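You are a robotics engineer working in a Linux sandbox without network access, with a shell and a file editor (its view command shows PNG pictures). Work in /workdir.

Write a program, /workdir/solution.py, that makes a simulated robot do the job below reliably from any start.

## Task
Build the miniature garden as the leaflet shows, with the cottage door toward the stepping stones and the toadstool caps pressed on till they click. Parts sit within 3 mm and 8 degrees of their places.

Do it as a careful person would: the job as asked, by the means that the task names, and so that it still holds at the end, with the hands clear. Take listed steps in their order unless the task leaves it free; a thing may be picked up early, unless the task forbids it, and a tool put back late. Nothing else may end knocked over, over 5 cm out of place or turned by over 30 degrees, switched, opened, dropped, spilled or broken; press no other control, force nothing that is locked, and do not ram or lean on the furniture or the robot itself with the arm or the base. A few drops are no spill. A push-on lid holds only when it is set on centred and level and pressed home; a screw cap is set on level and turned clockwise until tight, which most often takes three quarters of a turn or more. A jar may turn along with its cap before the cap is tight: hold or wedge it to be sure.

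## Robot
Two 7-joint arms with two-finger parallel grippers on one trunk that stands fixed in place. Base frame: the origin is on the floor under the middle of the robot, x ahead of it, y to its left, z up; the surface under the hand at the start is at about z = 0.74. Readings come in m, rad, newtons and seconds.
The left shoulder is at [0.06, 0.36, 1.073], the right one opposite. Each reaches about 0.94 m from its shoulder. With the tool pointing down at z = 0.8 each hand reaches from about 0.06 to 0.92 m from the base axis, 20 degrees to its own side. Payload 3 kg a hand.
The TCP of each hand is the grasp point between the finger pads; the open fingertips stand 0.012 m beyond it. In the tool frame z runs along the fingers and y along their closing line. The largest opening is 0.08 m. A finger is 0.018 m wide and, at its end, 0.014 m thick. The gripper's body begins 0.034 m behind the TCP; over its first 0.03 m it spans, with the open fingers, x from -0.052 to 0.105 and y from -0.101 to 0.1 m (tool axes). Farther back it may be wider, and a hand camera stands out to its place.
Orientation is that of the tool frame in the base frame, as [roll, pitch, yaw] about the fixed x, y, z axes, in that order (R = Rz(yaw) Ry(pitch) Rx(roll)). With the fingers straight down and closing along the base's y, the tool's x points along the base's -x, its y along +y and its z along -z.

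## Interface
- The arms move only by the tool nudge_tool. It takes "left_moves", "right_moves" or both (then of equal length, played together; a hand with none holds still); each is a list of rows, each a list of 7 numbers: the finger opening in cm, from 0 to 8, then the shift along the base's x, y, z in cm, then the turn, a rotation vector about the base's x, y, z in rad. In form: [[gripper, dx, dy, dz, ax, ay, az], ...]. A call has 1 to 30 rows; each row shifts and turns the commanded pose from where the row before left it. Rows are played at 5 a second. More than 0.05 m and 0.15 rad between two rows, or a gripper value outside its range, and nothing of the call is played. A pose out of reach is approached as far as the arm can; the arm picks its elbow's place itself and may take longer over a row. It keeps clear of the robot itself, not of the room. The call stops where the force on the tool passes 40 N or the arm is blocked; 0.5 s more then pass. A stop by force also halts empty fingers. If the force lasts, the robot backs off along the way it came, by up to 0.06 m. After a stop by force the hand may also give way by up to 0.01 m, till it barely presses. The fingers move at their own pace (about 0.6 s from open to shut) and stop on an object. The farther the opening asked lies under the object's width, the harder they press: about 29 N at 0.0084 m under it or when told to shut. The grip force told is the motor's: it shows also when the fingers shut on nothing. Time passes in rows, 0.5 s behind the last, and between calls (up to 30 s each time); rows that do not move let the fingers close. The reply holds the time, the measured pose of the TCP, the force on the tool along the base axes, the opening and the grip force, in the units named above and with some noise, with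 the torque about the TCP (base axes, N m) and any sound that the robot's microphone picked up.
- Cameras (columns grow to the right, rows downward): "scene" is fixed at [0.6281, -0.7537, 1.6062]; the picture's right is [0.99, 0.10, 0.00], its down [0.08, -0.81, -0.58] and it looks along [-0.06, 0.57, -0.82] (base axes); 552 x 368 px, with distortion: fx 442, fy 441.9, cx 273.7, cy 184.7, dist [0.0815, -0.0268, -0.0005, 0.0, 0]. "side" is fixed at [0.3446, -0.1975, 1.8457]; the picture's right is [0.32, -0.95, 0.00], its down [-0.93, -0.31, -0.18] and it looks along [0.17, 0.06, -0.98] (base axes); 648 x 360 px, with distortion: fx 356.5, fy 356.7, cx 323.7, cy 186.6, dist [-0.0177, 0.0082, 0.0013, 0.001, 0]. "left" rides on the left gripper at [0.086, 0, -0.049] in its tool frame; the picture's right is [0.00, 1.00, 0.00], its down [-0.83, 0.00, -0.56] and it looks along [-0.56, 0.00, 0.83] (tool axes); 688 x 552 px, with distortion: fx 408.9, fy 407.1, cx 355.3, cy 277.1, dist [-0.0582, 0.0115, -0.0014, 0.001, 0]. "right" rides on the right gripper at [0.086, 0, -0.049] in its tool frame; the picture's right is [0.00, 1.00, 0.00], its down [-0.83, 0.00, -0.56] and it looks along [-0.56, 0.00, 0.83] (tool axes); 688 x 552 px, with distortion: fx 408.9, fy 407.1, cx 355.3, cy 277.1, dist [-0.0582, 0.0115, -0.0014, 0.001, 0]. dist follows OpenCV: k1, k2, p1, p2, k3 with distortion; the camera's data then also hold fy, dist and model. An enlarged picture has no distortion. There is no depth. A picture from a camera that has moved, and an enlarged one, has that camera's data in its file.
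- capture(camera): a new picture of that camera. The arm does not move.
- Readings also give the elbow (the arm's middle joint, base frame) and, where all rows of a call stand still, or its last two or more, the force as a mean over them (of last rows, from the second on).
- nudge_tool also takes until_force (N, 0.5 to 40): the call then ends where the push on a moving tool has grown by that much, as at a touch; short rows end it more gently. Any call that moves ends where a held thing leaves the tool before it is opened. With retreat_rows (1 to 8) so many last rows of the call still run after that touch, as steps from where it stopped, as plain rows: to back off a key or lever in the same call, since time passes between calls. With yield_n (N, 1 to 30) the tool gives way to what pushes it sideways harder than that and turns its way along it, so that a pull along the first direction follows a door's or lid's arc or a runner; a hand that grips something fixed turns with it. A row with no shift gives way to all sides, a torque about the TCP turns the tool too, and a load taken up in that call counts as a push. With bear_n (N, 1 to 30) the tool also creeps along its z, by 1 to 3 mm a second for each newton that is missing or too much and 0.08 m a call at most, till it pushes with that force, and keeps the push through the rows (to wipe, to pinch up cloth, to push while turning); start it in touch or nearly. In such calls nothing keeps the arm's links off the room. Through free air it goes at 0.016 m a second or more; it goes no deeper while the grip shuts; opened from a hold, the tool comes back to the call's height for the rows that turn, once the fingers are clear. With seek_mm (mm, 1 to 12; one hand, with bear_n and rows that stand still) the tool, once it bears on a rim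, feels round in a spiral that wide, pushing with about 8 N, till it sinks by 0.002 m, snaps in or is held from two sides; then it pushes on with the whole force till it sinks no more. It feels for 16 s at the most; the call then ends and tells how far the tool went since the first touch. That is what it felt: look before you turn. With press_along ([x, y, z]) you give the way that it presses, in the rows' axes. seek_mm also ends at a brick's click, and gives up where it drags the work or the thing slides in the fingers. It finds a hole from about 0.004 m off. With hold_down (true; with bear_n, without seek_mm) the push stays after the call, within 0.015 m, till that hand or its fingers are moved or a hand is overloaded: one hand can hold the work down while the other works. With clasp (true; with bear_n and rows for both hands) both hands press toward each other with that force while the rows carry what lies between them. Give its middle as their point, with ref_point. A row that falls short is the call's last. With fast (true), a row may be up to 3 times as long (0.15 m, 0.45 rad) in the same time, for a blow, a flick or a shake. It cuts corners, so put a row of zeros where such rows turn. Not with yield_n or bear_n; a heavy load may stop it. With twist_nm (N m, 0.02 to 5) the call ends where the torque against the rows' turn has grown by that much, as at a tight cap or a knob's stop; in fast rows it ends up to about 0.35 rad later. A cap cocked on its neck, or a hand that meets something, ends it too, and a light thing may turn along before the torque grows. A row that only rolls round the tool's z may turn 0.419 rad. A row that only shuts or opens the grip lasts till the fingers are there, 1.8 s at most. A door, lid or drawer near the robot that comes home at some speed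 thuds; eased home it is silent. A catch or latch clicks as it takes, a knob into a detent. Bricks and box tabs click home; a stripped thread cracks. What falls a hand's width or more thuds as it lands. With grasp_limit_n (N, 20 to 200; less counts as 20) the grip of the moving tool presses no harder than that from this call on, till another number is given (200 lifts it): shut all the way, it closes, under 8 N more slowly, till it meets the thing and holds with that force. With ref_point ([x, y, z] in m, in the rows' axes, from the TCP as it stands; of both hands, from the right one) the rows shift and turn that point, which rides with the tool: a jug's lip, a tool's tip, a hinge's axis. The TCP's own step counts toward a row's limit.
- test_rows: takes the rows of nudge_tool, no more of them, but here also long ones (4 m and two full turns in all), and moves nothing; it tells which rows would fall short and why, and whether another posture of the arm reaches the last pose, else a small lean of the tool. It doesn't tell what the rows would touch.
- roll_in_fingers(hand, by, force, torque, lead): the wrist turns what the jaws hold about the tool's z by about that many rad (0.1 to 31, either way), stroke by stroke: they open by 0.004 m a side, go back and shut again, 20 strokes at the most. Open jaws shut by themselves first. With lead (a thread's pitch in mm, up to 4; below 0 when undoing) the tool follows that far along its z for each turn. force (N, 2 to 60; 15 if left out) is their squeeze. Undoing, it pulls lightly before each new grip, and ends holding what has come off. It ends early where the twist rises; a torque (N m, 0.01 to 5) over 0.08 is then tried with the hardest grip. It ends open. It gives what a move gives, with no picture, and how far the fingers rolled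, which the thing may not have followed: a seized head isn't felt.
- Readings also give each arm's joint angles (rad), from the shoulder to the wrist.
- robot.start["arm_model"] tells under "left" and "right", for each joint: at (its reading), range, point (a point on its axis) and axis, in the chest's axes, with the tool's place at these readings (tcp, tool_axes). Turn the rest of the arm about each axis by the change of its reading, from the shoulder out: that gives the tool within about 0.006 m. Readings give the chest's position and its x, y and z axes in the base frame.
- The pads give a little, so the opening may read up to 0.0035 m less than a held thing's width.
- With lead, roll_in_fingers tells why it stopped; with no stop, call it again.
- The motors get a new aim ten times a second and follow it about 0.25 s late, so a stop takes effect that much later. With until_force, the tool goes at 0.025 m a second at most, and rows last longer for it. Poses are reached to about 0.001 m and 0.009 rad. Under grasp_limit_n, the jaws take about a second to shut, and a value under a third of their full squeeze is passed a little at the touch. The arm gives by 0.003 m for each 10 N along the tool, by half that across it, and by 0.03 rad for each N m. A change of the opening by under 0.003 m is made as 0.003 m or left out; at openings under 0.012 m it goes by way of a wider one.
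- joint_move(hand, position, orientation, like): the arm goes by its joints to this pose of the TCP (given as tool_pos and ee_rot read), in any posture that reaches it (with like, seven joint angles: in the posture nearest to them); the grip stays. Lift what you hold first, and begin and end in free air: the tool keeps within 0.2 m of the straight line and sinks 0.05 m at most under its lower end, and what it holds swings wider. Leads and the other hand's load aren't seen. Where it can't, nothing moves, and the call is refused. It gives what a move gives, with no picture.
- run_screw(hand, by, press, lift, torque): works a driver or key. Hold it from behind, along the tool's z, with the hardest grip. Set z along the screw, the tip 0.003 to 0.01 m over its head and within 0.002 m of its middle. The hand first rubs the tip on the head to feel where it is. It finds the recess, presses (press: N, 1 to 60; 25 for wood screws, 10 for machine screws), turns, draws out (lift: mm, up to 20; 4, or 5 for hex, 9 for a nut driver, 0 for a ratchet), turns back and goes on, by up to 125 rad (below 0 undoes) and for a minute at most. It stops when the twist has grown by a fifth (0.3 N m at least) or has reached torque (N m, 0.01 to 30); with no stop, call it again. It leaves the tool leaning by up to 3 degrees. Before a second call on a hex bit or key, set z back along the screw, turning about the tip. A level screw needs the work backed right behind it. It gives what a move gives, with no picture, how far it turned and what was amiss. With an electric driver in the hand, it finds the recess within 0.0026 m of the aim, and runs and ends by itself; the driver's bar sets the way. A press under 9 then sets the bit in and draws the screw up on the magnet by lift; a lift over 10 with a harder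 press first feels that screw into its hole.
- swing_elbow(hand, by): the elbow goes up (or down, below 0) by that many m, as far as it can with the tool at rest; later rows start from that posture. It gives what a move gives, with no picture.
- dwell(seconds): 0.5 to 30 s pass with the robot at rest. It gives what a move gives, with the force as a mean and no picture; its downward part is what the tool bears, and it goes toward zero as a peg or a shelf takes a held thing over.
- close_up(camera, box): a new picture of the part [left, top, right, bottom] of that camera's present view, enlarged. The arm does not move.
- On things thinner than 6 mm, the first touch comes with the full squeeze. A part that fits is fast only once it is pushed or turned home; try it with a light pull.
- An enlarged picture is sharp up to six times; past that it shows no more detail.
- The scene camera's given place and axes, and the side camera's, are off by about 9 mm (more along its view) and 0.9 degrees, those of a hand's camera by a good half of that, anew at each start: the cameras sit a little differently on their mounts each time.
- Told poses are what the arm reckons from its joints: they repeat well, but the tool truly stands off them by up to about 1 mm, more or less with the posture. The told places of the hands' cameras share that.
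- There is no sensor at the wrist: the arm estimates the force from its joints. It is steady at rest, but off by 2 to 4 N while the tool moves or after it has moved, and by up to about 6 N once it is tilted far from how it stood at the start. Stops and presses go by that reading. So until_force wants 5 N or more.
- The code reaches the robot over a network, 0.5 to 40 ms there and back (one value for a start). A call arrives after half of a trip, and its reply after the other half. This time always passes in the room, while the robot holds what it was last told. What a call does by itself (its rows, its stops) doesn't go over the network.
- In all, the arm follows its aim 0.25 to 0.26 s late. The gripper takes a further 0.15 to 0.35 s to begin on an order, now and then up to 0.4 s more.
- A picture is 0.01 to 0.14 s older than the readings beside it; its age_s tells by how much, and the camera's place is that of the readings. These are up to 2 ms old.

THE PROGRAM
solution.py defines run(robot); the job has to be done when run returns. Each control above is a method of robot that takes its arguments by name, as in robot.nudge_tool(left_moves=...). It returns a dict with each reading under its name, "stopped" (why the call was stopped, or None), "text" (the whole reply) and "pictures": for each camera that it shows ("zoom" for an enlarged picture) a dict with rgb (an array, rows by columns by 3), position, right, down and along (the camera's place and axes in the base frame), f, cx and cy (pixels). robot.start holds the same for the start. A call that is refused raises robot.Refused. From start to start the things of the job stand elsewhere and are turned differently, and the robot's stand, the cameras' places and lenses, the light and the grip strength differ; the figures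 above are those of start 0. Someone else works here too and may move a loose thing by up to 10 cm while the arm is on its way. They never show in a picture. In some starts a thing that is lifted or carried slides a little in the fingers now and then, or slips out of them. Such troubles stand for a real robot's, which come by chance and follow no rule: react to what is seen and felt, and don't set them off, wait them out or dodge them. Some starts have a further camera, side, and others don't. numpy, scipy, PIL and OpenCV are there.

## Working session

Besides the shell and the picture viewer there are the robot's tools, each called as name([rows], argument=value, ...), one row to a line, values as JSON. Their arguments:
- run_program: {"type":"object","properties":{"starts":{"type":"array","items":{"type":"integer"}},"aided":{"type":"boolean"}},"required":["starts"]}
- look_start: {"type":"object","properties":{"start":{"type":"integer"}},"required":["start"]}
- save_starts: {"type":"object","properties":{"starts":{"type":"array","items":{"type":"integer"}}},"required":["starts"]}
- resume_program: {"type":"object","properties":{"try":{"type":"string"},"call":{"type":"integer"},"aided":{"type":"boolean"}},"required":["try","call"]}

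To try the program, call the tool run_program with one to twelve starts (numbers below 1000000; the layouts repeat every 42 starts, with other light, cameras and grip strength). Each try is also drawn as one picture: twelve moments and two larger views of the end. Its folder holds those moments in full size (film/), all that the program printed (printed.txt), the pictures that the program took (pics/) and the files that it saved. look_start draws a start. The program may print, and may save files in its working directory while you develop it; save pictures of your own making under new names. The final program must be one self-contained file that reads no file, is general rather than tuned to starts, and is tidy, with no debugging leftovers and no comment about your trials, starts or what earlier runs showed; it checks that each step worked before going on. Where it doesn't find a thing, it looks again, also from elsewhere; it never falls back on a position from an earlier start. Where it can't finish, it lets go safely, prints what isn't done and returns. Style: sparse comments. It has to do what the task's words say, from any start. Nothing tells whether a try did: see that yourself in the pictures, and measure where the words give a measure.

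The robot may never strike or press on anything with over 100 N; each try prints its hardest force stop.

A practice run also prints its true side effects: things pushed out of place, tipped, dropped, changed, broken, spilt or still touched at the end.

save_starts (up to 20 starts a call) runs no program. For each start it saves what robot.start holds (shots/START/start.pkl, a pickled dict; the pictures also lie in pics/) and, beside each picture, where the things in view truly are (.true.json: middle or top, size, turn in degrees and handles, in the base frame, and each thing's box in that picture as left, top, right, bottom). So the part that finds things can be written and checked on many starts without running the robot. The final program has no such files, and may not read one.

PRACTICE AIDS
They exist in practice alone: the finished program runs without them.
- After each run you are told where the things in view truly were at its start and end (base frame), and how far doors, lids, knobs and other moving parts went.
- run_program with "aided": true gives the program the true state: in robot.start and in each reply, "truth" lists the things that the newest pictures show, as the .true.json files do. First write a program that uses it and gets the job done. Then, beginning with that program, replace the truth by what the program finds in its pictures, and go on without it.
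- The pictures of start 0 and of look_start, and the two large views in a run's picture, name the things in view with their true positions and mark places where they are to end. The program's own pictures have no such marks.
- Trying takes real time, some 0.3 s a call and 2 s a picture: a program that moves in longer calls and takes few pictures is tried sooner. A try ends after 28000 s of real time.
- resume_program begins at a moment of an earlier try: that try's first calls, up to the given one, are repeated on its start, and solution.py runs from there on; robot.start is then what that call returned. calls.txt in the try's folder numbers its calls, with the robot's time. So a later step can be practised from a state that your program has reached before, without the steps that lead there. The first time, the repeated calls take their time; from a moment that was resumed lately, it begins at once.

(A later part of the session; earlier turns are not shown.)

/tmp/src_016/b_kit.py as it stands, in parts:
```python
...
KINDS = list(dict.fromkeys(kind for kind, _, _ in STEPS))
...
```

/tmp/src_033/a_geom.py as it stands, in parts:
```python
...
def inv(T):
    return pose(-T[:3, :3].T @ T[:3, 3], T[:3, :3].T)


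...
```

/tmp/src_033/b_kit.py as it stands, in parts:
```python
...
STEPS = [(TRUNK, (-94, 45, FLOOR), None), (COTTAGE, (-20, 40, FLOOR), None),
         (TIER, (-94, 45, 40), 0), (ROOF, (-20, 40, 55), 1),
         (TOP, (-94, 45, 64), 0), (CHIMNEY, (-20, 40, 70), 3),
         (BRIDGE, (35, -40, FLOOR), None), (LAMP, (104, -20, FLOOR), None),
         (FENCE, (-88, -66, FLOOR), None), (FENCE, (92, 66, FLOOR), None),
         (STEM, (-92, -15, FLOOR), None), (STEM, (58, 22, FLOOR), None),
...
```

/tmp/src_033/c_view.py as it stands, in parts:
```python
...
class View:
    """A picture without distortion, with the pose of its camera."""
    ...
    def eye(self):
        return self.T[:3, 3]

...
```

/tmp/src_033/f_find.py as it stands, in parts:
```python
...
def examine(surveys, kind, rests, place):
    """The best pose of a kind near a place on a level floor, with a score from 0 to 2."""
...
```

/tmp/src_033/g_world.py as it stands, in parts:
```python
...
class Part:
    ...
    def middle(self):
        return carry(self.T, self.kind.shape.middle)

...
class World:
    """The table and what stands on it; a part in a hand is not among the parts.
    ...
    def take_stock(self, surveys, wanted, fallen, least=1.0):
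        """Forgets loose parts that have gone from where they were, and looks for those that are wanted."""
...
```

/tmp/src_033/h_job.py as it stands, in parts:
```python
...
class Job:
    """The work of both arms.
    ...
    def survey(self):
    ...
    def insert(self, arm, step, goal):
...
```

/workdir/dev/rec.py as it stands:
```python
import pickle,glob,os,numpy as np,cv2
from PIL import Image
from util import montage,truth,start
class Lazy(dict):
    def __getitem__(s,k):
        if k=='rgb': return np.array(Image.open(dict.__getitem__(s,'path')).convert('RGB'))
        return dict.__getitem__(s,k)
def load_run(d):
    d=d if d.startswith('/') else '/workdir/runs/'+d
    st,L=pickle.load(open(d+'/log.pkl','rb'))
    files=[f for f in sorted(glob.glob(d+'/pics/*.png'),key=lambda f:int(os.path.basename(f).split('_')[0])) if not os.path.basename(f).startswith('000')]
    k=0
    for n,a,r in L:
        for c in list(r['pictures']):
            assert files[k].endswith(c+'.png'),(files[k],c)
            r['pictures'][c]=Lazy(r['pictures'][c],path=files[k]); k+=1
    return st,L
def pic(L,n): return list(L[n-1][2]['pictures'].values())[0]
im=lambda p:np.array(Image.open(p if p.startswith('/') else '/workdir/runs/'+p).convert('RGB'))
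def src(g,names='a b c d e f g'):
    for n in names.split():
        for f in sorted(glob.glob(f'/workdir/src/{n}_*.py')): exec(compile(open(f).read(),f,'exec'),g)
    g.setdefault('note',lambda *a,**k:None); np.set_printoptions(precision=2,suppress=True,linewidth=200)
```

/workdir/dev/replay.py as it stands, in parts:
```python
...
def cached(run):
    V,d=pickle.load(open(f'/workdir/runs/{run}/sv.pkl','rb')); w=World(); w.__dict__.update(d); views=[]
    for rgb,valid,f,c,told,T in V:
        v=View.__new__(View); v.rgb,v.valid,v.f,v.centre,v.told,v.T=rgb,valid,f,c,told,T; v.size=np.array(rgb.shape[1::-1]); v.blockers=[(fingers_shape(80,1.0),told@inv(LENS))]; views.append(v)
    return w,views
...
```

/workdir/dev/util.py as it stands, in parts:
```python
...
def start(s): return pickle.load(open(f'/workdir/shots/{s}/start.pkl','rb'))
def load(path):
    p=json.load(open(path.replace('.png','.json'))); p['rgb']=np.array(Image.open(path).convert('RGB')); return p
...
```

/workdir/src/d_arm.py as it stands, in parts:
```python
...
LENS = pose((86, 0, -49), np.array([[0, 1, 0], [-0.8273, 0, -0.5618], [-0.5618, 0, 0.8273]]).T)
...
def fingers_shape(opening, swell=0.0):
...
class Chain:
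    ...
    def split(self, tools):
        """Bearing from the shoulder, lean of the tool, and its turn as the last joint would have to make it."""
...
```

```bash
cd /workdir; sed -n 330,641p src/h_job.py
```

```text
        tool = shifted(tool, UP * max(0, 1.5 - room.gap([tool], grasp.opening)[0]))
        if np.isinf(tightness(*room.judge(arm.chain, [tool, shifted(tool, way[0])], grasp.opening))).any():
            self.measured = part
            raise Mishap(f"the {kind.name} needs another grasp")
        arm.enter(shifted(tool, way[0]), grasp.opening)
        arm.glide(tool, step=4, until_force=8)
        arm.set_grip(0)
        note("grip", arm.opening, grasp.width, arm.force, arm.tool[:3, 3] - tool[:3, 3])
        world.parts.remove(part)
        if arm.opening < 1.5 if grasp.way else abs(arm.opening + 1 - grasp.width) > 2.5:
            arm.set_grip(grasp.opening)
            raise Mishap(f"the {kind.name} was not gripped well", part.middle())
        arm.part, arm.grasp, arm.held, arm.attitude = part, grasp, inv(arm.tool) @ part.T, part.T[:3, :3]
        arm.held[1, 3] -= carry(arm.held, kind.weight if grasp.way else grasp.tool[:3, 3])[1]
        return arm

    def lift(self, arm):
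        """Backs out with the part; one from far out, where a drop could take it beyond reach, is brought in early."""
        room, way = self.world.room(blind=-50), arm.trail[::-1]
        for n, start in enumerate(way):
            inward = room.inward(arm, start, arm.aim[2, 3] + 70)
            if inward is not None:
                break
        note("lift", n, inward is not None and inward[:3, 3])
        arm.glide(*way[:n + 1], step=6)
        arm.trail = []
        if inward is not None:
            arm.glide(inward, step=24)
        return arm

    def deliver(self, arm, step):
        """Puts the held part in its place; if it cannot get there as it is held, in the other hand or on the table."""
        if arm.grasp.way:
            return self.set_down(arm, arm.attitude)
        if not arm.find_load() or arm.part.kind is not STEPS[step][0]:
            return self.set_down(arm)
        room, hold = self.world.room(leeway=1), (inv(arm.held), arm.grasp.release)
        cost, goal = self.seating(arm, room, step, *hold)
        if arm.part.sure and np.isfinite(cost):
            return self.insert(arm, step, goal)
        if self.staging(arm, room, arm.part.kind, *hold)[0] > 12:
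            cost, goal, grasp = passing(room, arm.chain, self.other(arm).chain, arm.part.kind, *hold)
            if np.isfinite(cost):
                return self.hand_over(arm, goal, grasp)
        return self.set_down(arm)

    def hand_over(self, giver, meeting, grasp):
        taker, part, planned = self.other(giver), giver.part, giver.held
        note("hand over", meeting[:3, 3], grasp.family, (meeting @ inv(planned))[:3, 2], (meeting @ grasp.tool)[:3, 2])
        self.travel(giver, meeting @ inv(planned))
        self.travel(taker, meeting @ grasp.tool @ pose(-UP * 70), grasp.opening, alone=False)
        if (giver.find_load(taker) or giver.find_load()) and norm(giver.held[:3, 3] - planned[:3, 3]) > 4:
            raise Mishap(f"the {part.kind.name} has shifted in the hand")
        tool = giver.tool @ giver.held @ grasp.tool
        taker.enter(tool @ pose(-UP * 40))
        taker.enter(tool)
        taker.set_grip(0)
        note("taken", taker.opening, grasp.width, taker.force, taker.joints, giver.joints)
        if abs(taker.opening + 1 - grasp.width) > 2.5:
            taker.set_grip(grasp.opening)
            raise Mishap(f"the {part.kind.name} was not taken over")
        giver.set_grip(giver.grasp.release)
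        taker.part, taker.grasp, taker.held, taker.trail = part, grasp, inv(grasp.tool), []
        giver.part, giver.trail = None, []
        giver.glide(giver.aim @ pose(-UP * 70), step=6)

    def lower(self, arm, goal, entry, beyond):
        """Lets the held part down on the goal till it bears; returns how far it stays above it."""
        tool = goal @ inv(arm.held)
        hover = shifted(tool, UP * (entry + 2.5))
        arm.trail = [*arm.trail[:1], shifted(tool, UP * (entry + 10))]
        arm.glide(arm.trail[-1], hover, step=8)
        note("hover1", (arm.tool @ arm.held)[:3, 3] - goal[:3, 3], arm.force)
        arm.aim = shifted(arm.aim, (arm.tool @ arm.held - goal)[:3, 3] * (0.6, 0.6, 0))
        arm.line(hover)
        note("hover", (arm.tool @ arm.held)[:3, 3] - goal[:3, 3], arm.force)
        arm.bear(shifted(tool, -UP * beyond), 10)
        note("down", (arm.tool @ arm.held)[:3, 3] - goal[:3, 3], arm.force, arm.heard)
        return (arm.tool @ arm.held)[2, 3] - goal[2, 3]

    def let_go(self, arm):
        """Opens the fingers and dips them before they rise, since a light part may cling to a pad."""
        arm.line(arm.tool, grip=0)
        arm.set_grip(arm.grasp.release)
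        arm.part, arm.trail = None, [standoff(arm.aim, RISE), shifted(arm.aim, UP * 25)]
        arm.glide(shifted(arm.aim, -UP * 1.7), shifted(arm.aim, UP * 8), step=2)
        arm.glide(*arm.trail[::-1], step=6)
        arm.trail = arm.trail[:1]

    def set_down(self, arm, attitude=np.eye(3)):
        """Leaves the held part on a free place of the table, and looks how it came to stand."""
        kind, room = arm.part.kind, self.world.room()
        cost, goal = self.staging(arm, room, kind, inv(arm.held), arm.grasp.release, attitude)
        if np.isinf(cost):
            raise Mishap(f"there is no place to set the {kind.name} down")
        note("stage", cost, goal[:3, 3], deg(tilt_of(goal)))
        self.travel(arm, standoff(goal @ inv(arm.held), 25))
        self.lower(arm, goal, 24, 3 + min(room.gap([goal @ inv(arm.held)], arm.opening)[0], 20))
        self.let_go(arm)
        self.look_round(carry(goal, kind.shape.middle))

    def sight(self, arm, step, planned):
        """The goal for the held part as it shows from the standoff, turned like the planned one."""
        world, (kind, _, on) = self.world, STEPS[step]
        if on is None:
            seen = world.refit_base([arm.look()], (0.8, 0.8, 0.3, 1e-4, 1e-4, 0.004), planned[:3, 3])
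        else:
            support = world.built(on)
            seen = world.refit(support, [arm.look(support.around(4))], support.kind.play(np.eye(4), 0.7)) > 0.6
        if not seen and not self.inspected:
            raise Mishap(f"the {kind.name}'s seat is not where it was", world.base[:3, 3])
        if not arm.find_load():
            raise Mishap(f"the {kind.name} is not seen in the hand")
        goal = world.seat(step)
        yaw = yaw_of(planned) - yaw_of(goal)
        return goal @ pose(yaw=yaw - wrap(yaw, kind.period) if kind.keyed else yaw)

    def feel_in(self, arm, step, goal):
        """Lowers the held part, also a little to each side, till it bears at its seat's height; returns that seat or None."""
        kind = arm.part.kind
        for aside in ((0, 0), (0, 0), (1.5, 0), (-1.5, 0), (0, 1.5), (0, -1.5)):
            goal = self.sight(arm, step, goal)
            tool = goal @ inv(arm.held)
            moved = norm(standoff(tool, kind.entry + 10)[:3, 3] - arm.aim[:3, 3]) > 25 or norm(turn_of(tool @ inv(arm.aim))) > 0.2
            if moved or np.isinf(prices(self.world.room(leeway=1.5), arm.chain, [tool], arm.grasp.release, kind.entry + 10)[0]):
                raise Mishap(f"the {kind.name} has shifted in the hand")
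            height = self.lower(arm, shifted(goal, (*aside, 0)), kind.entry, 5)
            if -3.2 < height < (3 if kind is CAP else 1.9):
                return goal
            arm.glide(*arm.trail[::-1], step=6)
            if height < 0:
                break
        return None

    def insert(self, arm, step, goal):
        part, kind = arm.part, arm.part.kind
        self.travel(arm, standoff(goal @ inv(arm.held), kind.entry + 10))
        seat = self.feel_in(arm, step, goal)
        if seat is None:
            arm.misses += 1
            self.set_down(arm)
            raise Mishap(f"the {kind.name} does not go in", goal[:3, 3])
        if kind is CAP:
            arm.press(seat @ inv(arm.held), 26)
        part.T, part.step = seat, step
        self.world.parts.append(part)
        self.let_go(arm)
        if kind is CAP and self.clicked():
            part = self.world.join(step)
        self.verify(part, [arm.look(part.around(6))])

    def clicked(self):
        """Whether a click has been heard since this was last asked."""
        heard = self.arms[0].heard + self.arms[1].heard
        self.arms[0].heard = self.arms[1].heard = ""
        return "snap" in heard

    def press_home(self, cap):
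        """Presses on a cap with the shut fingers till it clicks; if it does not, it is to be set on anew."""
        crown = carry(cap.T, UP * CAP.shape.high[2])
        arm, tools = self.nearer_arm(crown), [pose(crown + UP * 12, hand_rot(yaw)) for yaw in rad(np.arange(0, 360, 15))]
        cost = prices(self.world.room([cap]), arm.chain, tools, 0, 10) + [0.1 * norm(turn_of(T @ inv(arm.aim))) for T in tools]
        if np.isfinite(cost.min()) and "snap" not in arm.heard:
            tool = tools[cost.argmin()]
            self.travel(arm, standoff(tool, 0), 0)
            arm.glide(shifted(tool, UP * 4))
            arm.bear(shifted(tool, -UP * 4), 10)
            arm.press(tool, 30)
            arm.glide(arm.trail[0], step=6)
        if not self.clicked():
            cap.step = None
            raise Mishap("the toadstool cap did not click", crown)
        self.world.join(cap.step)

    # Checking

    def close_views(self, parts, place, wishes):
        """For each of the built parts, enlarged views from several sides; also returns whether the base showed."""
        world, arm = self.world, self.nearer_arm(place)
        sides = [[arm.look(), *(arm.look(part.around(10)) for part in parts)] for _ in self.circle(arm, place, wishes)]
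        wide = [side[0] for side in sides]
        seen = self.follow_base(wide) or world.refit_base(wide, (1, 1, 0.3, 1e-4, 1e-4, 0.005), place)
        for side in sides:
            world.align(side, place)
        return [[side[k + 1] for side in sides] for k in range(len(parts))], seen

    def verify(self, part, views):
        """Counts a built part as loose again if these views and closer ones show it askew, or if it is not there."""
        world, put, spin = self.world, part.T, 1 if part.kind.period else 0.001
        if world.refit(part, views, (0.8, 0.8, 0.5, 0.015, 0.015, 0.03 * spin)) > 0.7 and world.in_place(part):
            return
        part.T = put
        (views,), _ = self.close_views([part], part.middle(), ((170, 50, 0), (170, -50, 0)))
        put, fits = part.T, []
        for lean in [(0, 0, 0), *ring(0.2, 0, 6), *ring(0.38, 0, 12)]:
            for spread in ((1.5, 1.5, 3, 0.02, 0.02, 0.03 * spin), (1, 1, 1, 0.07, 0.07, 0.15 * spin)):
                part.T = twisted(put, np.r_[0, 0, 0, lean], put[:3, 3] + UP * 4)
                fits.append((world.refit(part, views, spread) - 0.05 * any(lean), part.T))
            if max(share for share, _ in fits) > 0.72:
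                break
        share, part.T = max(fits, key=lambda result: result[0])
        if share <= 0.62:
            part.T = put
            self.look_for(part, world.hue_share(part, views, put) > 0.4)
        elif not world.in_place(part):
            print(f"The {part.kind.name} does not sit well.")
            self.redone[part.step] += 1
            if self.redone[part.step] <= 3:
                part.step = None

    def look_for(self, part, likely):
        """Looks round for a built part that did not show clearly; if it is likely there and turns up nowhere else, it stays."""
        world, loose = self.world, self.world.loose(part.kind)
        world.parts.remove(part)
        self.look_round(part.middle(), 1.25 if likely else 1.0)
        found = next((p for p in world.loose(part.kind) if p not in loose), None)
        if found is not None:
            world.parts.remove(found)
            part.T = found.T
        if found is not None or likely:
            world.parts.append(part)
        if part not in world.parts or not world.in_place(part):
            print(f"The {part.kind.name} has left its place.")
            part.step, part.sure = None, part.kind is not COTTAGE

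    def inspect(self):
        """Looks the garden over from three sides and checks each part that carries no other."""
        parts, middle = self.world.topmost(), carry(self.world.base, UP * 40)
        views, self.inspected = self.close_views(parts, middle, ((250, 0, 0), (250, 90, 0), (250, -90, 0)))
        for part, own in zip(parts, views):
            self.verify(part, own)

    # The whole job

    def withdraw(self):
        """Brings the hands into free air; returns the place where one has lost its part, or None."""
        lost = None
        for arm in self.arms:
            if arm.part is not None:
                arm.set_grip(0)
                if arm.opening < 1.5:
                    arm.part, lost = None, arm.tool[:3, 3]
            if arm.trail and norm(arm.aim[:3, 3] - arm.trail[0][:3, 3]) > 10:
                arm.line(*arm.trail[::-1], step=6)
            arm.trail = arm.trail[:1]
        return lost

    def recover(self, mishap):
        """Gets clear and looks afresh where something went wrong."""
        lost = self.withdraw()
        where = mishap.where if lost is None else lost
        if where is not None and self.world.surveyed:
            self.look_round(where)
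            if self.world.over_base(where, 0 if lost is None else 120):
                self.inspect()

    def assemble(self):
        """Works on the first open step until an inspection finds none."""
        world, attempts, mishap = self.world, collections.Counter(), None
        while max(attempts.values(), default=0) < 16:
            try:
                attempts[tuple(world.undone())] += 1
                if mishap is not None:
                    mishap, last = None, mishap
                    self.recover(last)
                if not world.surveyed:
                    self.survey()
                if not world.undone():
                    self.inspect()
                if not world.undone():
                    return
                step = world.undone()[0]
                note("STEP", step, STEPS[step][0].name)
                if world.built(step):
                    self.press_home(world.built(step))
                else:
                    self.deliver(next((arm for arm in self.arms if arm.part), None) or self.fetch(step), step)
                self.inspected = False
            except Mishap as error:
                print(f"Trying again: {error}.")
                note("MISHAP", error)
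                mishap = error
        raise Impasse("too many attempts have failed")

    def leave(self):
        """Sets down whatever is still held, and takes the hands away."""
        self.withdraw()
        for arm in self.arms:
            with contextlib.suppress(Mishap):
                if arm.part is not None:
                    self.set_down(arm)
            if arm.part is not None:
                arm.line(shifted(arm.aim, UP * (self.world.table - arm.aim[2, 3])), step=5, until_force=8)
                with contextlib.suppress(Mishap):
                    self.let_go(arm)
        for arm in self.arms:
            with contextlib.suppress(Mishap):
                self.travel(arm, arm.rest, None, 0 if self.world.parts else 130, False)

    def build(self):
        try:
            self.assemble()
        except Impasse as error:
            print(f"Stopped: {error}.")
        self.leave()
        world = self.world
        names = [STEPS[s][0].name for s in world.due if s in world.undone() or not world.in_place(world.built(s))]
        print("Not done: " + ", ".join(names) if names else "The garden is built.")


def run(robot):
    Job(robot).build()
```

```bash
cd /workdir; cat src/b_kit.py; ls runs/*/log.pkl | tr '\n' ' '
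```

```text
# ---------------------------------------------------------------- the kit

LAWN, FLOOR = 17.0, 10.0
HOLES = [(-94, 45), (-92, -15), (58, 22), (104, -20)]
SLOTS = [(-20, 40, 49, 41), (35, -40, 67, 27), (-88, -66, 57, 13), (92, 66, 57, 13)]
STONES = [(-20, 8), (-26, -8), (-22, -24), (-12, -39)]
BUSHES = [(22, 68, 12), (-41, -69, 12), (108, -64, 15)]


def scalloped(profile, material):
    rings = [(ring(out, z, 12), ring(dent, z, 12, np.pi / 12), z) for out, dent, z in profile]
    return [Solid([p for out, dent, z in rings for p in (out[k], dent[k], dent[k - 1], (0, 0, z))], material)
            for k in range(12)]


def cottage_solids():
    arch = [(-10 + 7 * np.cos(a), 31.3 + 4.5 * np.sin(a)) for a in np.linspace(0, np.pi, 7)]
    solids = [box(pm(24), pm(20), (1, 12), "grey"), box(pm(23), pm(19), (0, 1), "grey"),
              prism([(-17, 12), (-3, 12)] + arch, (-20.6, -20), 1, "door"),
              box(pm(6, 11), (-20.5, -20), (26, 38.5), "yellow")]
    for s in (-1, 1):
        solids += [box(pm(23.95), (s * 19.95, s * 16.4), (12, 51.7), "cream"),
                   box((s * 23.95, s * 20.4), pm(19.95), (12, 51.7), "cream"),
                   box((s * 24, s * 24.5), pm(6), (26, 38.5), "yellow")]
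    return solids


def roof_solids():
    gable = [(-25, 7.1), (25, 7.1), (-25, 11), (25, 11), (0, 30.9)]
    solids = [box(pm(20), pm(16), (0, 7.1), "tile")]
    for s in (-1, 1):
        solids += [prism(gable, (s * 5.75, s * 26.95), 0, "tile"),
                   prism([(s * 25, 7.1), (s * 25, 11), (s * 5.75, 7.1), (s * 5.75, 26.3)], pm(5.75), 0, "tile")]
    return solids


def bridge_solids():
    def rail(x):
        return 33.5 - 6.5 * (x / 27) ** 2

    def deck(x):
        return 20.4 - 9.4 * (x / 33) ** 2

    planks, rails = np.linspace(-33, 33, 10), np.linspace(-28.3, 28.3, 7)
    solids = [box(pm(33), pm(13), (1, 7.5), "blue"), box(pm(32), pm(12), (0, 1), "blue")]
    solids += [prism([(x, deck(x) - d) for x in ends for d in (0, 2.6)], pm(13), 1, "plank")
               for ends in zip(planks, planks[1:])]
    for y in pm(11.5):
        solids += [box(pm(1.45, x), pm(1.45, y), (deck(x) - 1, rail(x)), "rail") for x in (-26, -9, 9, 26)]
        solids += [Solid([(x, y + u, rail(x) + v) for x in ends for u, v, _ in ring(1.55, 0, 10)], "rail")
                   for ends in zip(rails, rails[1:])]
    return solids


def fence_solids():
    solids = [box(pm(28), pm(6), (1, 7.5), "grass"), box(pm(27), pm(5), (0, 1), "grass")]
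    solids += [prism([(x - 3, 7.5), (x + 3, 7.5), (x - 3, 33.5), (x + 3, 33.5), (x, 37.4)], pm(1.9), 1, "white")
               for x in (np.arange(6) - 2.5) * 9.6]
    return solids + [box(pm(24), pm(0.9), pm(1.5, z), "white") for z in (15, 28)]


class Kind:
    """A kind of part.

    period: the turn after which it looks the same (0: round); keyed: whether its turn matters in the garden.
    entry: how far it sinks from first touch to its seat.
    grips: (directions of the closing line in degrees, width, height of the pads, least height of the fingertips,
    shifts across, penalty).
    """

    def __init__(self, name, solids, period, keyed, entry, grips):
        self.name, self.shape, self.keyed, self.entry, self.grips = name, Shape(solids), keyed, entry, grips
        self.period = rad(period)
        self.cloud = skin(self.shape, 4.0)
        self.span = norm(self.shape.points[:, :2], axis=1).max()
        cells = np.mgrid[tuple(slice(a + 0.7, b, 1.5) for a, b in zip(self.shape.low, self.shape.high))].reshape(3, -1).T
        self.weight = cells[self.shape.distance(cells) < 0].mean(0)
        self.tipping = np.arctan2(self.shape.points[self.shape.points[:, 2] < 0.1, 1].max(), self.weight[2])

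    def edges(self, eye):
        return outline(self.shape, eye, 0.8)

    def bounds(self, margin):
        return np.c_[self.shape.low - margin, self.shape.high + margin]

    def play(self, T, slack):
        """How far a loose part at T may be off in each of its six freedoms, if it is slack mm off along the table."""
        swing = min(slack / self.span, 0.15)
        if tilt_of(T) < 0.01:
            return slack, slack, 0.3, 1e-4, 1e-4, swing if self.period else 1e-4
        return slack, slack, 0.7, 0.03, 0.03, swing

    def turns(self):
        """The turns about its axis with which it may be set in."""
        return np.arange(0, 6.28, self.period if self.keyed else rad(10))

    def rests(self):
        """The poses other than upright in which it can lie on a level floor, its middle over the origin."""
        planes, found = Solid(self.shape.points, "").planes, {}
        for plane in sorted(planes, key=lambda p: -p[:3] @ self.weight - p[3]):
            foot = self.weight - plane[:3] * (plane[:3] @ self.weight + plane[3])
            side = np.arctan2(plane[1], plane[0]) % self.period if self.keyed and abs(plane[2]) < 0.95 else 0
            key = round(np.arccos(-plane[2]) / 0.5), round(side / 0.8) % max(round(self.period / 0.8), 1)
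            if key[0] and key not in found and (planes[:, :3] @ foot + planes[:, 3]).max() < 0.05:
                R = Rotation.align_vectors([-UP], [plane[:3]])[0].as_matrix()
                found[key] = pose((*(-R @ self.shape.middle)[:2], -plane[3]), R)
        return list(found.values())


def skin(shape, spacing):
    """Points spread over the convex hull of a shape."""
    points = [shape.points[ConvexHull(shape.points).vertices]]
    for a, b, c in shape.points[ConvexHull(shape.points).simplices]:
        n = int(max(norm(b - a), norm(c - a), norm(c - b)) / spacing * 2) + 1
        u, v = np.nonzero(np.add.outer(np.arange(n + 1), np.arange(n + 1)) <= n)
        points.append(a + np.outer(u, b - a) / n + np.outer(v, c - a) / n)
    points = np.vstack(points)
    return points[np.unique((points / spacing).round(), axis=0, return_index=True)[1]]


ANY, SQUARE, ACROSS, ALONG = range(0, 360, 10), range(0, 360, 90), (90, 270), (0, 180)
TRUNK = Kind("fir trunk", [lathe([(7, 0), (8, 1), (8, 8), (7.5, 30)], "bark"),
                           lathe([(4, 30), (4, 66), (2.5, 68)], "bark")],
             0, False, 7.5, [(ANY, 8, 41, 32, (0,), 0)])
COTTAGE = Kind("cottage", cottage_solids(), 360, True, 7.5,
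               [(ACROSS, 40, 30, 9, (0,), 0), (ALONG, 48, 30, 9, (0,), 0.3),
                (ACROSS, 40, 41, 9, (0,), 1.5), (ALONG, 48, 43, 9, (0,), 1.5)])
TIER = Kind("lower fir tier", scalloped([(26.9, 25.1, 0), (26.9, 25.1, 8.8), (12, 12, 23.8)], "darkfir")
            + [lathe([(4.5, 23), (4.5, 23.82)], "black")],
            30, False, 38, [(range(15, 360, 30), 52, 10.5, 2, (0,), 0)])
ROOF = Kind("cottage roof", roof_solids(), 180, True, 7,
            [(ALONG, 54, 13, 3, (0,), 0), (ALONG, 54, 19, 3, (0,), 1.5), (ACROSS, 50, 11.5, 3, (0,), 3)])
TOP = Kind("fir top", scalloped([(19.65, 18.5, 0), (19.65, 18.6, 8.3), (10.4, 10.2, 20)], "fir")
           + [lathe([(10.4, 20), (0.1, 41.8)], "fir", 24)],
           30, False, 14, [(range(15, 360, 30), 38, 10.5, 2, (0,), 0)])
CHIMNEY = Kind("chimney", [square([(8.6, 0), (10.6, 1), (10.6, 29.1)], "grey"),
                           square([(14, 29.1), (14, 37.7)], "stone"), lathe([(3.8, 37), (3.8, 37.8)], "black")],
               90, True, 16, [(SQUARE, 14, 28, 19, (0,), 0)])
LAMP = Kind("lamp post", [lathe([(7, 0), (8, 1), (8, 9), (3, 14)], "black"), lathe([(3, 14), (3, 44.5)], "black"),
                          square([(12.6, 44.5), (12.6, 58)], "yellow"), square([(14.9, 58), (2.8, 66)], "black")],
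            90, True, 7.5, [(SQUARE, 13, 46, 30, (0,), 0)])
BRIDGE = Kind("footbridge", bridge_solids(), 180, True, 7.5,
              [(ACROSS, 26, 21, 10, (0,), 0), (ACROSS, 26, 26.5, 10, (0,), 1),
               (ALONG, 56, 22, 15, (-11.5, 11.5), 6), (ALONG, 66, 9, 0, (0,), 10)])
FENCE = Kind("picket fence", fence_solids(), 180, True, 7.5,
             [(ACROSS, 4, 19, 10, (0, -19, 19), 0), (ACROSS, 4, 26, 10, (0, -19, 19), 1.5),
              (ALONG, 54, 20, 10, (0,), 3), (ALONG, 54, 25, 10, (0,), 5), (ALONG, 56, 8, -0.5, (0,), 10)])
STEM = Kind("toadstool stem", [lathe([(7, 0), (8, 1), (8, 9)], "cream"), lathe([(8, 9), (8.5, 14.3), (6, 28)], "cream"),
                               lathe([(3, 28), (3, 33), (1.8, 34.8)], "cream")],
            0, False, 7.5, [(ANY, 17, 18.5, 9.5, (0,), 0), (ANY, 16, 2, -12, (0,), 5)])
CAP = Kind("toadstool cap", [lathe([(16, 0), (16, 8.8), (14.2, 12), (11.1, 15.3), (6, 17.6), (0.5, 18.5)], "red")],
           0, False, 7, [(ANY, 32, 10.5, 2, (0,), 0)])

TOADSTOOL = Kind("toadstool", STEM.shape.solids[:2] + [Solid(CAP.shape.points + UP * 28, "red")],
                 0, False, 7.5, [(ANY, 32, 38.5, 30, (0,), 0)])

# The leaflet's order: kind, seat in the base's frame, and the earlier step that it rests on.
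# The last two steps take the place of a stem's and a cap's once these have clicked together.
STEPS = [(TRUNK, (-94, 45, FLOOR), None), (COTTAGE, (-20, 40, FLOOR), None),
         (TIER, (-94, 45, 40), 0), (ROOF, (-20, 40, 55), 1),
         (TOP, (-94, 45, 64), 0), (CHIMNEY, (-20, 40, 70), 3),
         (BRIDGE, (35, -40, FLOOR), None), (LAMP, (104, -20, FLOOR), None),
         (FENCE, (-88, -66, FLOOR), None), (FENCE, (92, 66, FLOOR), None),
         (STEM, (-92, -15, FLOOR), None), (STEM, (58, 22, FLOOR), None),
         (CAP, (-92, -15, 38), 10), (CAP, (58, 22, 38), 11),
         (TOADSTOOL, (-92, -15, FLOOR), None), (TOADSTOOL, (58, 22, FLOOR), None)]

SLAB = Shape([box(pm(130), pm(85), (0, LAWN), "grass")])
SHRUBS = Shape([Solid(np.vstack([ring(r + 1, LAWN, 10), ring(r, LAWN + 7, 10), ring(r / 2, LAWN + 11, 10)]) + (x, y, 0),
                      "grass") for x, y, r in BUSHES])
BASE_CLOUD = np.vstack([ring(r * k, LAWN + h, 10) + (x, y, 0) for x, y, r in BUSHES for k, h in ((1, 1), (0.5, 6))])

# The leaflet's frame: on the table under the middle of its front edge, x pointing behind it.
BOARD = Shape([prism([(0, 5), (4, 2.5), (148.5, 262.2), (152.5, 259.7)], pm(210), 1, "white")])
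STAND = Shape([box((2, 200), pm(210), (0, 4), "white"), prism([(4, 4), (200, 4), (120, 205)], pm(8), 1, "white")])
LEAFLET_CLOUD = np.vstack([skin(Shape([s]), 8.0) for s in BOARD.solids + STAND.solids])
runs/008_start0/log.pkl runs/009_start2/log.pkl runs/009_start3/log.pkl runs/009_start4/log.pkl runs/009_start5/log.pkl runs/010_start0/log.pkl runs/010_start1/log.pkl runs/010_start10/log.pkl runs/010_start11/log.pkl runs/010_start2/log.pkl runs/010_start3/log.pkl runs/010_start4/log.pkl runs/010_start5/log.pkl runs/010_start6/log.pkl runs/010_start7/log.pkl runs/010_start8/log.pkl runs/010_start9/log.pkl runs/011_start13/log.pkl runs/011_start2/log.pkl runs/012_start0/log.pkl runs/012_start1/log.pkl runs/012_start12/log.pkl runs/012_start14/log.pkl runs/012_start15/log.pkl runs/012_start16/log.pkl runs/012_start17/log.pkl runs/012_start18/log.pkl runs/012_start3/log.pkl runs/012_start5/log.pkl runs/012_start6/log.pkl runs/012_start7/log.pkl runs/013_start1/log.pkl runs/013_start16/log.pkl runs/013_start18/log.pkl runs/013_start7/log.pkl runs/014_start12/log.pkl runs/014_start13/log.pkl runs/014_start2/log.pkl runs/014_start3/log.pkl runs/014_start5/log.pkl runs/014_start7/log.pkl runs/015_start13/log.pkl runs/015_start14/log.pkl runs/015_start15/log.pkl runs/015_start17/log.pkl runs/015_start2/log.pkl runs/015_start5/log.pkl runs/016_start15/log.pkl runs/016_start16/log.pkl runs/016_start42/log.pkl runs/016_start46/log.pkl runs/016_start48/log.pkl runs/016_start49/log.pkl runs/016_start50/log.pkl runs/016_start51/log.pkl runs/016_start52/log.pkl runs/016_start53/log.pkl runs/016_start54/log.pkl runs/016_start61/log.pkl runs/020_start43/log.pkl runs/020_start44/log.pkl runs/020_start45/log.pkl runs/020_start47/log.pkl runs/020_start52/log.pkl runs/020_start53/log.pkl runs/020_start55/log.pkl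 runs/020_start56/log.pkl runs/020_start57/log.pkl runs/020_start58/log.pkl runs/020_start59/log.pkl runs/020_start60/log.pkl runs/021_start103/log.pkl runs/021_start43/log.pkl runs/021_start84/log.pkl runs/021_start85/log.pkl runs/021_start87/log.pkl runs/021_start89/log.pkl runs/021_start90/log.pkl runs/021_start91/log.pkl runs/021_start94/log.pkl runs/021_start96/log.pkl runs/022_start127/log.pkl runs/022_start133/log.pkl runs/022_start169/log.pkl runs/022_start43/log.pkl runs/022_start84/log.pkl runs/022_start85/log.pkl runs/022_start91/log.pkl runs/022_start96/log.pkl runs/024_start22/log.pkl runs/024_start23/log.pkl runs/024_start64/log.pkl runs/024_start65/log.pkl runs/026_start106/log.pkl runs/026_start22/log.pkl runs/026_start64/log.pkl runs/026_start68/log.pkl runs/029_start34/log.pkl runs/029_start41/log.pkl runs/030_start35/log.pkl runs/030_start41/log.pkl runs/031_start23/log.pkl runs/031_start34/log.pkl runs/031_start36/log.pkl runs/031_start41/log.pkl runs/031_start83/log.pkl runs/031_start85/log.pkl runs/032_start13/log.pkl runs/032_start14/log.pkl runs/032_start17/log.pkl runs/032_start2/log.pkl runs/032_start35/log.pkl runs/032_start36/log.pkl runs/032_start54/log.pkl runs/032_start84/log.pkl runs/037_start129/log.pkl 
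```

```bash
cd /workdir; cat dev/mk_sv.py; echo ---; cat dev/util.py; ls runs/*/sv.pkl | wc -l; ls runs/036_start129 runs/035_start129 2>/dev/null | head -20; ls -d runs/03[3-6]*; d=$(ls -d runs/03[3-6]_start129); ls $d/pics | head -12; cat $d/pics/$(ls $d/pics | grep json | sed -n 6p); head -12 $d/calls.txt
```

```text
# cache calibrated survey views per run
from replay import *
for run in sys.argv[1:]:
    keep={}
    def study(self,views,_s=World.study): keep['v']=views; raise StopIteration
    old=World.study; World.study=study
    st,L=load_run(run); J=[]
    oi=Job.__init__
    def init(self,r): oi(self,r); J.append(self)
    Job.__init__=init
    try: resurvey(run)
    except StopIteration: pass
    World.study=old; Job.__init__=oi
    w=J[0].world
    pickle.dump(([(v.rgb,v.valid,v.f,v.centre,v.told,v.T) for v in keep['v']],{k:getattr(w,k) for k in ('base','wall','mat','leaflets')}),open(f'/workdir/runs/{run}/sv.pkl','wb'))
---
import json,glob,pickle,numpy as np,cv2
from PIL import Image
def truth(s):
    th={}
    for f in glob.glob(f'/workdir/shots/{s}/pics/*.true.json'):
        for t in json.load(open(f))['things']:
            th[(t['name'],tuple(t['centre']))]=t
    return list(th.values())
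def start(s): return pickle.load(open(f'/workdir/shots/{s}/start.pkl','rb'))
def load(path):
    p=json.load(open(path.replace('.png','.json'))); p['rgb']=np.array(Image.open(path).convert('RGB')); return p
def project(p,X):
    X=np.asarray(X,float); d=X-np.array(p['position'])
    z=d@np.array(p['along']); x=d@np.array(p['right'])/z; y=d@np.array(p['down'])/z
    if 'dist' in p:
        k1,k2,p1,p2,k3=p['dist']; r2=x*x+y*y; g=1+k1*r2+k2*r2*r2+k3*r2**3
        x,y=x*g+2*p1*x*y+p2*(r2+2*x*x), y*g+p1*(r2+2*y*y)+2*p2*x*y
    return np.stack([p['f']*x+p['cx'],p.get('fy',p['f'])*y+p['cy']],-1)
def ortho(p,c,yaw,z,w,h,res):
    u=(np.arange(int(w/res))+.5)*res-w/2; v=h/2-(np.arange(int(h/res))+.5)*res
    U,V=np.meshgrid(u,v); cs,sn=np.cos(yaw),np.sin(yaw)
    X=np.stack([c[0]+cs*U-sn*V,c[1]+sn*U+cs*V,np.full_like(U,z)],-1)
    q=project(p,X).astype(np.float32)
    return cv2.remap(p['rgb'],q[...,0],q[...,1],cv2.INTER_LINEAR)
def montage(ims,n,path):
    h=max(i.shape[0] for i in ims); w=max(i.shape[1] for i in ims)
    M=np.zeros((h*((len(ims)+n-1)//n),w*n,3),np.uint8)
    for k,i in enumerate(ims):
        if i.ndim==2: i=np.dstack([i]*3)
        M[k//n*h:k//n*h+i.shape[0],k%n*w:k%n*w+i.shape[1]]=i
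    Image.fromarray(M).save(path)
14
runs/036_start129:
calls.txt
film
film.png
pics
printed.txt
solution.py
runs/033_start62
runs/033_start63
runs/033_start66
runs/033_start67
runs/033_start69
runs/033_start70
runs/033_start71
runs/033_start72
runs/033_start73
runs/033_start74
runs/033_start75
runs/033_start76
runs/034_start77
runs/034_start78
runs/034_start79
runs/034_start80
runs/034_start81
runs/034_start82
runs/034_start86
runs/034_start88
runs/034_start92
runs/034_start93
runs/034_start95
runs/034_start97
runs/035_start100
runs/035_start101
runs/035_start102
runs/035_start107
runs/035_start110
runs/035_start125
runs/035_start126
runs/035_start98
runs/035_start99
runs/036_start129
runs/036_start131
runs/036_start132
runs/036_start136
runs/036_start138
runs/036_start145
runs/036_start148
runs/036_start175
runs/036_start211
000_left.json
000_left.png
000_right.json
000_right.png
000_scene.json
000_scene.png
000_side.json
000_side.png
004_right.json
004_right.png
006_right.json
006_right.png
{"position": [0.65, -0.4296, 1.1494], "right": [-0.0023, 1.0, 0.0014], "down": [0.9454, 0.0017, 0.326], "along": [0.326, 0.0021, -0.9454], "f": 408.9, "cx": 355.3, "cy": 277.1, "fy": 407.1, "dist": [-0.0582, 0.0115, -0.0014, 0.001, 0], "model": "radial", "age_s": 0.031}1 4.4 s nudge_tool
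2 6.2 s nudge_tool
3 6.2 s capture
4 7.9 s nudge_tool
5 7.9 s capture
6 11.2 s nudge_tool
7 11.2 s capture
8 12.8 s nudge_tool
9 12.8 s capture
10 17.1 s nudge_tool
11 17.1 s capture
12 19.9 s nudge_tool
```

```bash
cd /workdir; sed -n 1,110p src/c_view.py; ls shots | wc -l
```

```text
# ---------------------------------------------------------------- pictures

class View:
    """A picture without distortion, with the pose of its camera."""

    def __init__(self, picture, mount=np.eye(4), offset=0):
        self.rgb, self.f = np.ascontiguousarray(picture["rgb"]), float(picture["f"])
        self.centre = np.array([picture["cx"], picture["cy"]], float)
        self.size = np.array(self.rgb.shape[1::-1])
        self.valid = np.ones(self.rgb.shape[:2], bool)
        if picture.get("dist") is not None:
            lens = [np.array([[self.f, 0, self.centre[0]], [0, fy, self.centre[1]], [0, 0, 1]])
                    for fy in (picture.get("fy", self.f), self.f)]
            u, v = cv2.initUndistortRectifyMap(lens[0], np.array(picture["dist"], float), None, lens[1],
                                               tuple(map(int, self.size)), cv2.CV_32FC1)
            self.rgb = cv2.remap(self.rgb, u, v, cv2.INTER_CUBIC, borderMode=cv2.BORDER_REPLICATE)
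            self.valid = (u > 0) & (v > 0) & (u < self.size[0] - 1) & (v < self.size[1] - 1)
        axes = np.array([picture["right"], picture["down"], picture["along"]], float).T
        self.told = pose(np.array(picture["position"]) * 1000 + offset, Rotation.from_matrix(axes).as_matrix())
        self.T = self.told @ mount
        self.blockers = []

    @property
    def eye(self):
        return self.T[:3, 3]

    def project(self, points):
        p = carry(inv(self.T), points)
        return p[..., :2] / np.maximum(p[..., 2:], 1.0) * self.f + self.centre

    def rays(self, pixels):
        p = (np.asarray(pixels, float) - self.centre) / self.f
        return unit(np.concatenate([p, np.ones_like(p[..., :1])], -1) @ self.T[:3, :3].T)

    def on_level(self, pixels, z):
        d = self.rays(pixels)
        return self.eye + d * (z - self.eye[2]) / np.minimum(d[..., 2:], -1e-3)

    def inside(self, pixels, margin=2):
        return ((pixels > margin) & (pixels < self.size - 1 - margin)).all(-1)

    def sample(self, image, pixels, border=cv2.BORDER_REPLICATE):
        q = pixels.astype(np.float32)
        return cv2.remap(image, q[..., 0], q[..., 1], cv2.INTER_LINEAR, borderMode=border)

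    def pixels(self):
        return np.stack(np.meshgrid(*map(np.arange, self.size)), -1)

    def covered(self, things, grow):
        """A mask of the pixels that show the things, grown by so many pixels."""
        rays = self.rays(self.pixels()[1::3, 1::3])
        mask = np.zeros(rays.shape[:2], np.uint8)
        for shape, T in things:
            depth = shape.cast(carry(inv(T), self.eye), rays.reshape(-1, 3) @ T[:3, :3])[0]
            mask |= np.isfinite(depth).reshape(mask.shape)
        mask = cv2.resize(mask, tuple(map(int, self.size)), interpolation=cv2.INTER_NEAREST)
        return cv2.dilate(mask, np.ones((2 * grow + 1,) * 2)) > 0

    def unhidden(self, points, others=()):
        rays, far = unit(points - self.eye), norm(points - self.eye, axis=1)
        seen = np.ones(len(points), bool)
        for shape, T in [*self.blockers, *others]:
            seen &= shape.cast(carry(inv(T), self.eye), rays @ T[:3, :3])[0] > far - 0.5
        return seen


def along_edges(a, b, spacing):
    """Evenly spread points on the segments a-b: their segments and fractions."""
    length = norm(b - a, axis=1)
    total = np.cumsum(length)
    at = np.arange(spacing / 2, total[-1], spacing)
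    k = np.searchsorted(total, at)
    return k, 1 - (total[k] - at) / length[k]


def outline(shape, eye, spacing):
    """Points and tangents of the edges of a shape that show from the eye."""
    front = shape.sides[..., :3] @ eye + shape.sides[..., 3] > 0
    sharp = (shape.sides[:, 0, :3] * shape.sides[:, 1, :3]).sum(1) < 0.75
    ends = shape.ends[(front[:, 0] != front[:, 1]) | (front.all(1) & sharp)]
    k, part = along_edges(shape.points[ends[:, 0]], shape.points[ends[:, 1]], spacing)
    a, b = shape.points[ends[k, 0]], shape.points[ends[k, 1]]
    points, tangents = a + (b - a) * part[:, None], unit(b - a)
    across = np.cross(unit(points - eye), tangents)
    far = norm(points - eye, axis=1)
    (d0, s0, n0), (d1, s1, n1) = [shape.cast(eye, unit(points + e * unit(across) - eye)) for e in (0.1, -0.1)]
    d0, d1 = np.minimum(d0 - far, 1e3), np.minimum(d1 - far, 1e3)
    differ = (shape.materials[s0] != shape.materials[s1]) | ((n0 * n1).sum(1) < 0.75) | (abs(d0 - d1) > 5)
    keep = differ & (abs(np.minimum(d0, d1)) < 5) & (norm(across, axis=1) > 0.3)
    return points[keep], tangents[keep], None


def lawn_edges(filled=()):
    """The edges of the lawn, running with the grass on their left, as a function like outline."""
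    def rectangle(x, y, a, b):
        return np.array([(-a, -b, 0), (-a, b, 0), (a, b, 0), (a, -b, 0)]) / 2 + (x, y, LAWN)

    loops = [rectangle(0, 0, 260, 170)[::-1]]
    loops += [ring(8.5, LAWN)[::-1] + (*hole, 0) for hole in HOLES if hole not in filled]
    loops += [rectangle(*slot) for slot in SLOTS if slot[:2] not in filled]
    a, b = np.vstack(loops), np.vstack([np.roll(loop, -1, 0) for loop in loops])
    k, part = along_edges(a, b, 2.0)
    points, tangents = a[k] + (b - a)[k] * part[:, None], unit(b - a)[k]
    return lambda eye: (points, tangents, np.array([-0.2, -1, 0]))


class Edges:
    """How strongly a picture changes across the edges of a model, at a range of offsets from them."""
22
```

```bash
cd /workdir/dev; cat > mk_sv2.py <<'EOF'
# cache calibrated survey views per run from the pictures alone
from replay import *
from util import load
def resurvey2(run):
    V={'right':[],'left':[]}
    for f in sorted(glob.glob(f'/workdir/runs/{run}/pics/*.png'),key=lambda f:int(os.path.basename(f).split('_')[0])):
        n,c=os.path.basename(f)[:-4].split('_')
        if int(n) and c in V and len(V[c])<9: V[c].append(load(f))
        if len(V['left'])==9: break
    class R: start=start_
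    j=Job(R); J.append(j)
    def mk(arm,p):
        v=View(p); v.tool=v.told@inv(LENS); v.blockers=[(fingers_shape(80,5),v.tool)]; return v
    j.overlook=lambda arm,*a: [mk(arm,V[arm.side].pop(0)) for _ in range(4)]
    j.watch=lambda arm,*a: [mk(arm,V[arm.side].pop(0))] if V[arm.side] else []
    j.survey()
start_=start(0)
for run in sys.argv[1:]:
    keep={}; J=[]
    def study(self,views): keep['v']=views; raise StopIteration
    World.study=study
    t=time.time()
    try: resurvey2(run)
    except StopIteration: pass
    except Exception as e: print(run,'failed',repr(e)); continue
    w=J[0].world
    pickle.dump(([(v.rgb,v.valid,v.f,v.centre,v.told,v.T) for v in keep['v']],{k:getattr(w,k) for k in ('base','wall','mat','leaflets')}),open(f'/workdir/runs/{run}/sv.pkl','wb'))
    print(run,round(time.time()-t),flush=True)
EOF
export OMP_NUM_THREADS=1 OPENBLAS_NUM_THREADS=1
R=($(cd ../runs; ls -d 036_* 037_* 033_* 034_* 035_*| sort -r))
(python3 mk_sv2.py $(for i in $(seq 0 2 42); do echo ${R[$i]}; done) > /tmp/sv_a.txt 2>&1 &) ; (python3 mk_sv2.py $(for i in $(seq 1 2 42); do echo ${R[$i]}; done) > /tmp/sv_b.txt 2>&1 &); sleep 120; cat /tmp/sv_a.txt /tmp/sv_b.txt
```

```text
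037_start129 19
036_start175 22
036_start145 24
036_start136 19
036_start131 20
036_start211 22
036_start148 21
036_start138 23
036_start132 24
036_start129 19
```

```bash
cd /workdir/dev; cat > t_conf.py <<'EOF'
from replay import *
out={}
for run in sys.argv[2:]:
    w,views=cached(run); S=w.study(views); sc=[]
    def note(*a,**k):
        if a[0] in('sighting','doubtful'): sc.append(a)
    t=time.time(); w.take_stock(S,[STEPS[s][0] for s in w.due],False); t=time.time()-t
    rows=[]
    for p in w.parts:
        r={}
        for k in KINDS[:-1]:
            if 0.55<k.span/p.kind.span<1.8:
                r[k.name]=examine(S,k,[np.eye(4)],np.r_[p.middle()[:2],740])[0]
        rows.append((p.kind.name,p.T[:2,3],r))
    out[run]=(rows,sc)
    bad=[(n,xy.round(),{a:round(b,2) for a,b in r.items() if b>1.0}) for n,xy,r in rows if r[n]<1.35 or max([0]+[b for a,b in r.items() if a!=n])>1.1]
    print(run,len(w.parts),round(t),bad,flush=True)
    pickle.dump(out,open(sys.argv[1],'wb'))
EOF
sleep 330; cat /tmp/sv_a.txt /tmp/sv_b.txt | wc -l; pgrep -f mk_sv2 | wc -l; python3 - <<'EOF'
import sys; sys.path.insert(0,'/workdir/dev')
from replay import *
print([(k.name,round(k.span,1),round(k.shape.high[2])) for k in KINDS])
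EOF
```

```text
42
1
[('fir trunk', np.float64(8.0), 68), ('cottage', np.float64(31.2), 52), ('lower fir tier', np.float64(26.9), 24), ('cottage roof', np.float64(36.8), 31), ('fir top', np.float64(19.6), 42), ('chimney', np.float64(9.9), 38), ('footbridge', np.float64(35.5), 35), ('lamp post', np.float64(10.5), 66), ('picket fence', np.float64(28.6), 37), ('toadstool stem', np.float64(8.5), 35), ('toadstool cap', np.float64(16.0), 18), ('toadstool', np.float64(16.0), 46)]
```

```bash
cd /workdir/dev; sleep 15; export OMP_NUM_THREADS=1 OPENBLAS_NUM_THREADS=1
R=($(cd ../runs; ls -d 036_* 037_* 033_* 034_* 035_*| sort -r))
(python3 t_conf.py /tmp/conf_a.pkl $(for i in $(seq 0 2 42); do echo ${R[$i]}; done) > /tmp/cf_a.txt 2>&1 &) ; (python3 t_conf.py /tmp/conf_b.pkl $(for i in $(seq 1 2 42); do echo ${R[$i]}; done) > /tmp/cf_b.txt 2>&1 &); sleep 540; cat /tmp/cf_a.txt /tmp/cf_b.txt | sed 's/np.float64//g; s/array//g'
```

```text
037_start129 14 27 [('picket fence', ([ 407., -286.]), {'picket fence': (1.31)}), ('toadstool stem', ([765.,  23.]), {'chimney': (1.62), 'toadstool stem': (1.27)}), ('chimney', ([579., 481.]), {})]
036_start175 14 17 [('footbridge', ([ 591., -261.]), {'footbridge': (1.32)})]
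036_start145 14 15 []
036_start136 14 17 []
036_start131 14 15 [('footbridge', ([ 727., -357.]), {'footbridge': (1.34)}), ('picket fence', ([ 467., -241.]), {'picket fence': (1.3)})]
035_start99 14 14 []
035_start126 14 18 [('picket fence', ([ 909., -340.]), {'picket fence': (1.34)}), ('chimney', ([384., -10.]), {'chimney': (1.28)})]
035_start110 14 15 [('picket fence', ([ 654., -328.]), {'picket fence': (1.31)}), ('picket fence', ([765., -55.]), {'picket fence': (1.33)}), ('chimney', ([735., 264.]), {'chimney': (1.68), 'toadstool stem': (1.1)})]
035_start102 14 23 [('picket fence', ([706., -66.]), {'picket fence': (1.21)})]
035_start100 14 16 [('chimney', ([605., 395.]), {'chimney': (1.61), 'toadstool stem': (1.13)})]
034_start95 14 22 [('footbridge', ([ 538., -471.]), {'footbridge': (1.32)}), ('picket fence', ([ 470., -118.]), {'picket fence': (1.24)}), ('chimney', ([407.,  83.]), {'chimney': (1.29)})]
034_start92 14 12 []
034_start86 14 16 [('picket fence', ([447., -61.]), {'picket fence': (1.34)}), ('toadstool stem', ([ 496., -488.]), {'chimney': (1.14), 'toadstool stem': (1.55)}), ('chimney', ([688., 101.]), {'chimney': (1.58), 'toadstool stem': (1.12)})]
034_start81 14 19 [('chimney', ([722., 343.]), {'chimney': (1.61), 'toadstool stem': (1.1)})]
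036_start211 14 22 []
036_start148 14 14 []
036_start138 14 15 []
036_start132 14 26 [('toadstool cap', ([ 454., -189.]), {'toadstool cap': (1.34)}), ('toadstool cap', ([ 906., -319.]), {'toadstool cap': (1.22)}), ('footbridge', ([ 588., -387.]), {'footbridge': (1.21)}), ('cottage', ([339., 126.]), {'cottage': (1.31)})]
036_start129 13 24 [('toadstool stem', ([765.,  23.]), {'chimney': (1.59), 'toadstool stem': (1.25)})]
035_start98 14 15 []
035_start125 14 25 [('picket fence', ([644., -95.]), {'picket fence': (1.33)}), ('chimney', ([455.,  30.]), {'chimney': (1.16)})]
035_start107 14 20 []
035_start101 14 17 [('chimney', ([725., 101.]), {'chimney': (1.66), 'toadstool stem': (1.17)})]
034_start97 14 21 [('picket fence', ([689., -22.]), {'picket fence': (1.24)}), ('chimney', ([763., 251.]), {'chimney': (1.34)})]
034_start93 14 16 []
034_start88 14 24 [('footbridge', ([ 414., -328.]), {'footbridge': (1.22)}), ('chimney', ([618., 151.]), {'chimney': (1.63), 'toadstool stem': (1.18)})]
034_start82 14 20 [('toadstool cap', ([ 699., -345.]), {'toadstool cap': (1.34)}), ('footbridge', ([682., -64.]), {'footbridge': (1.31)})]
```

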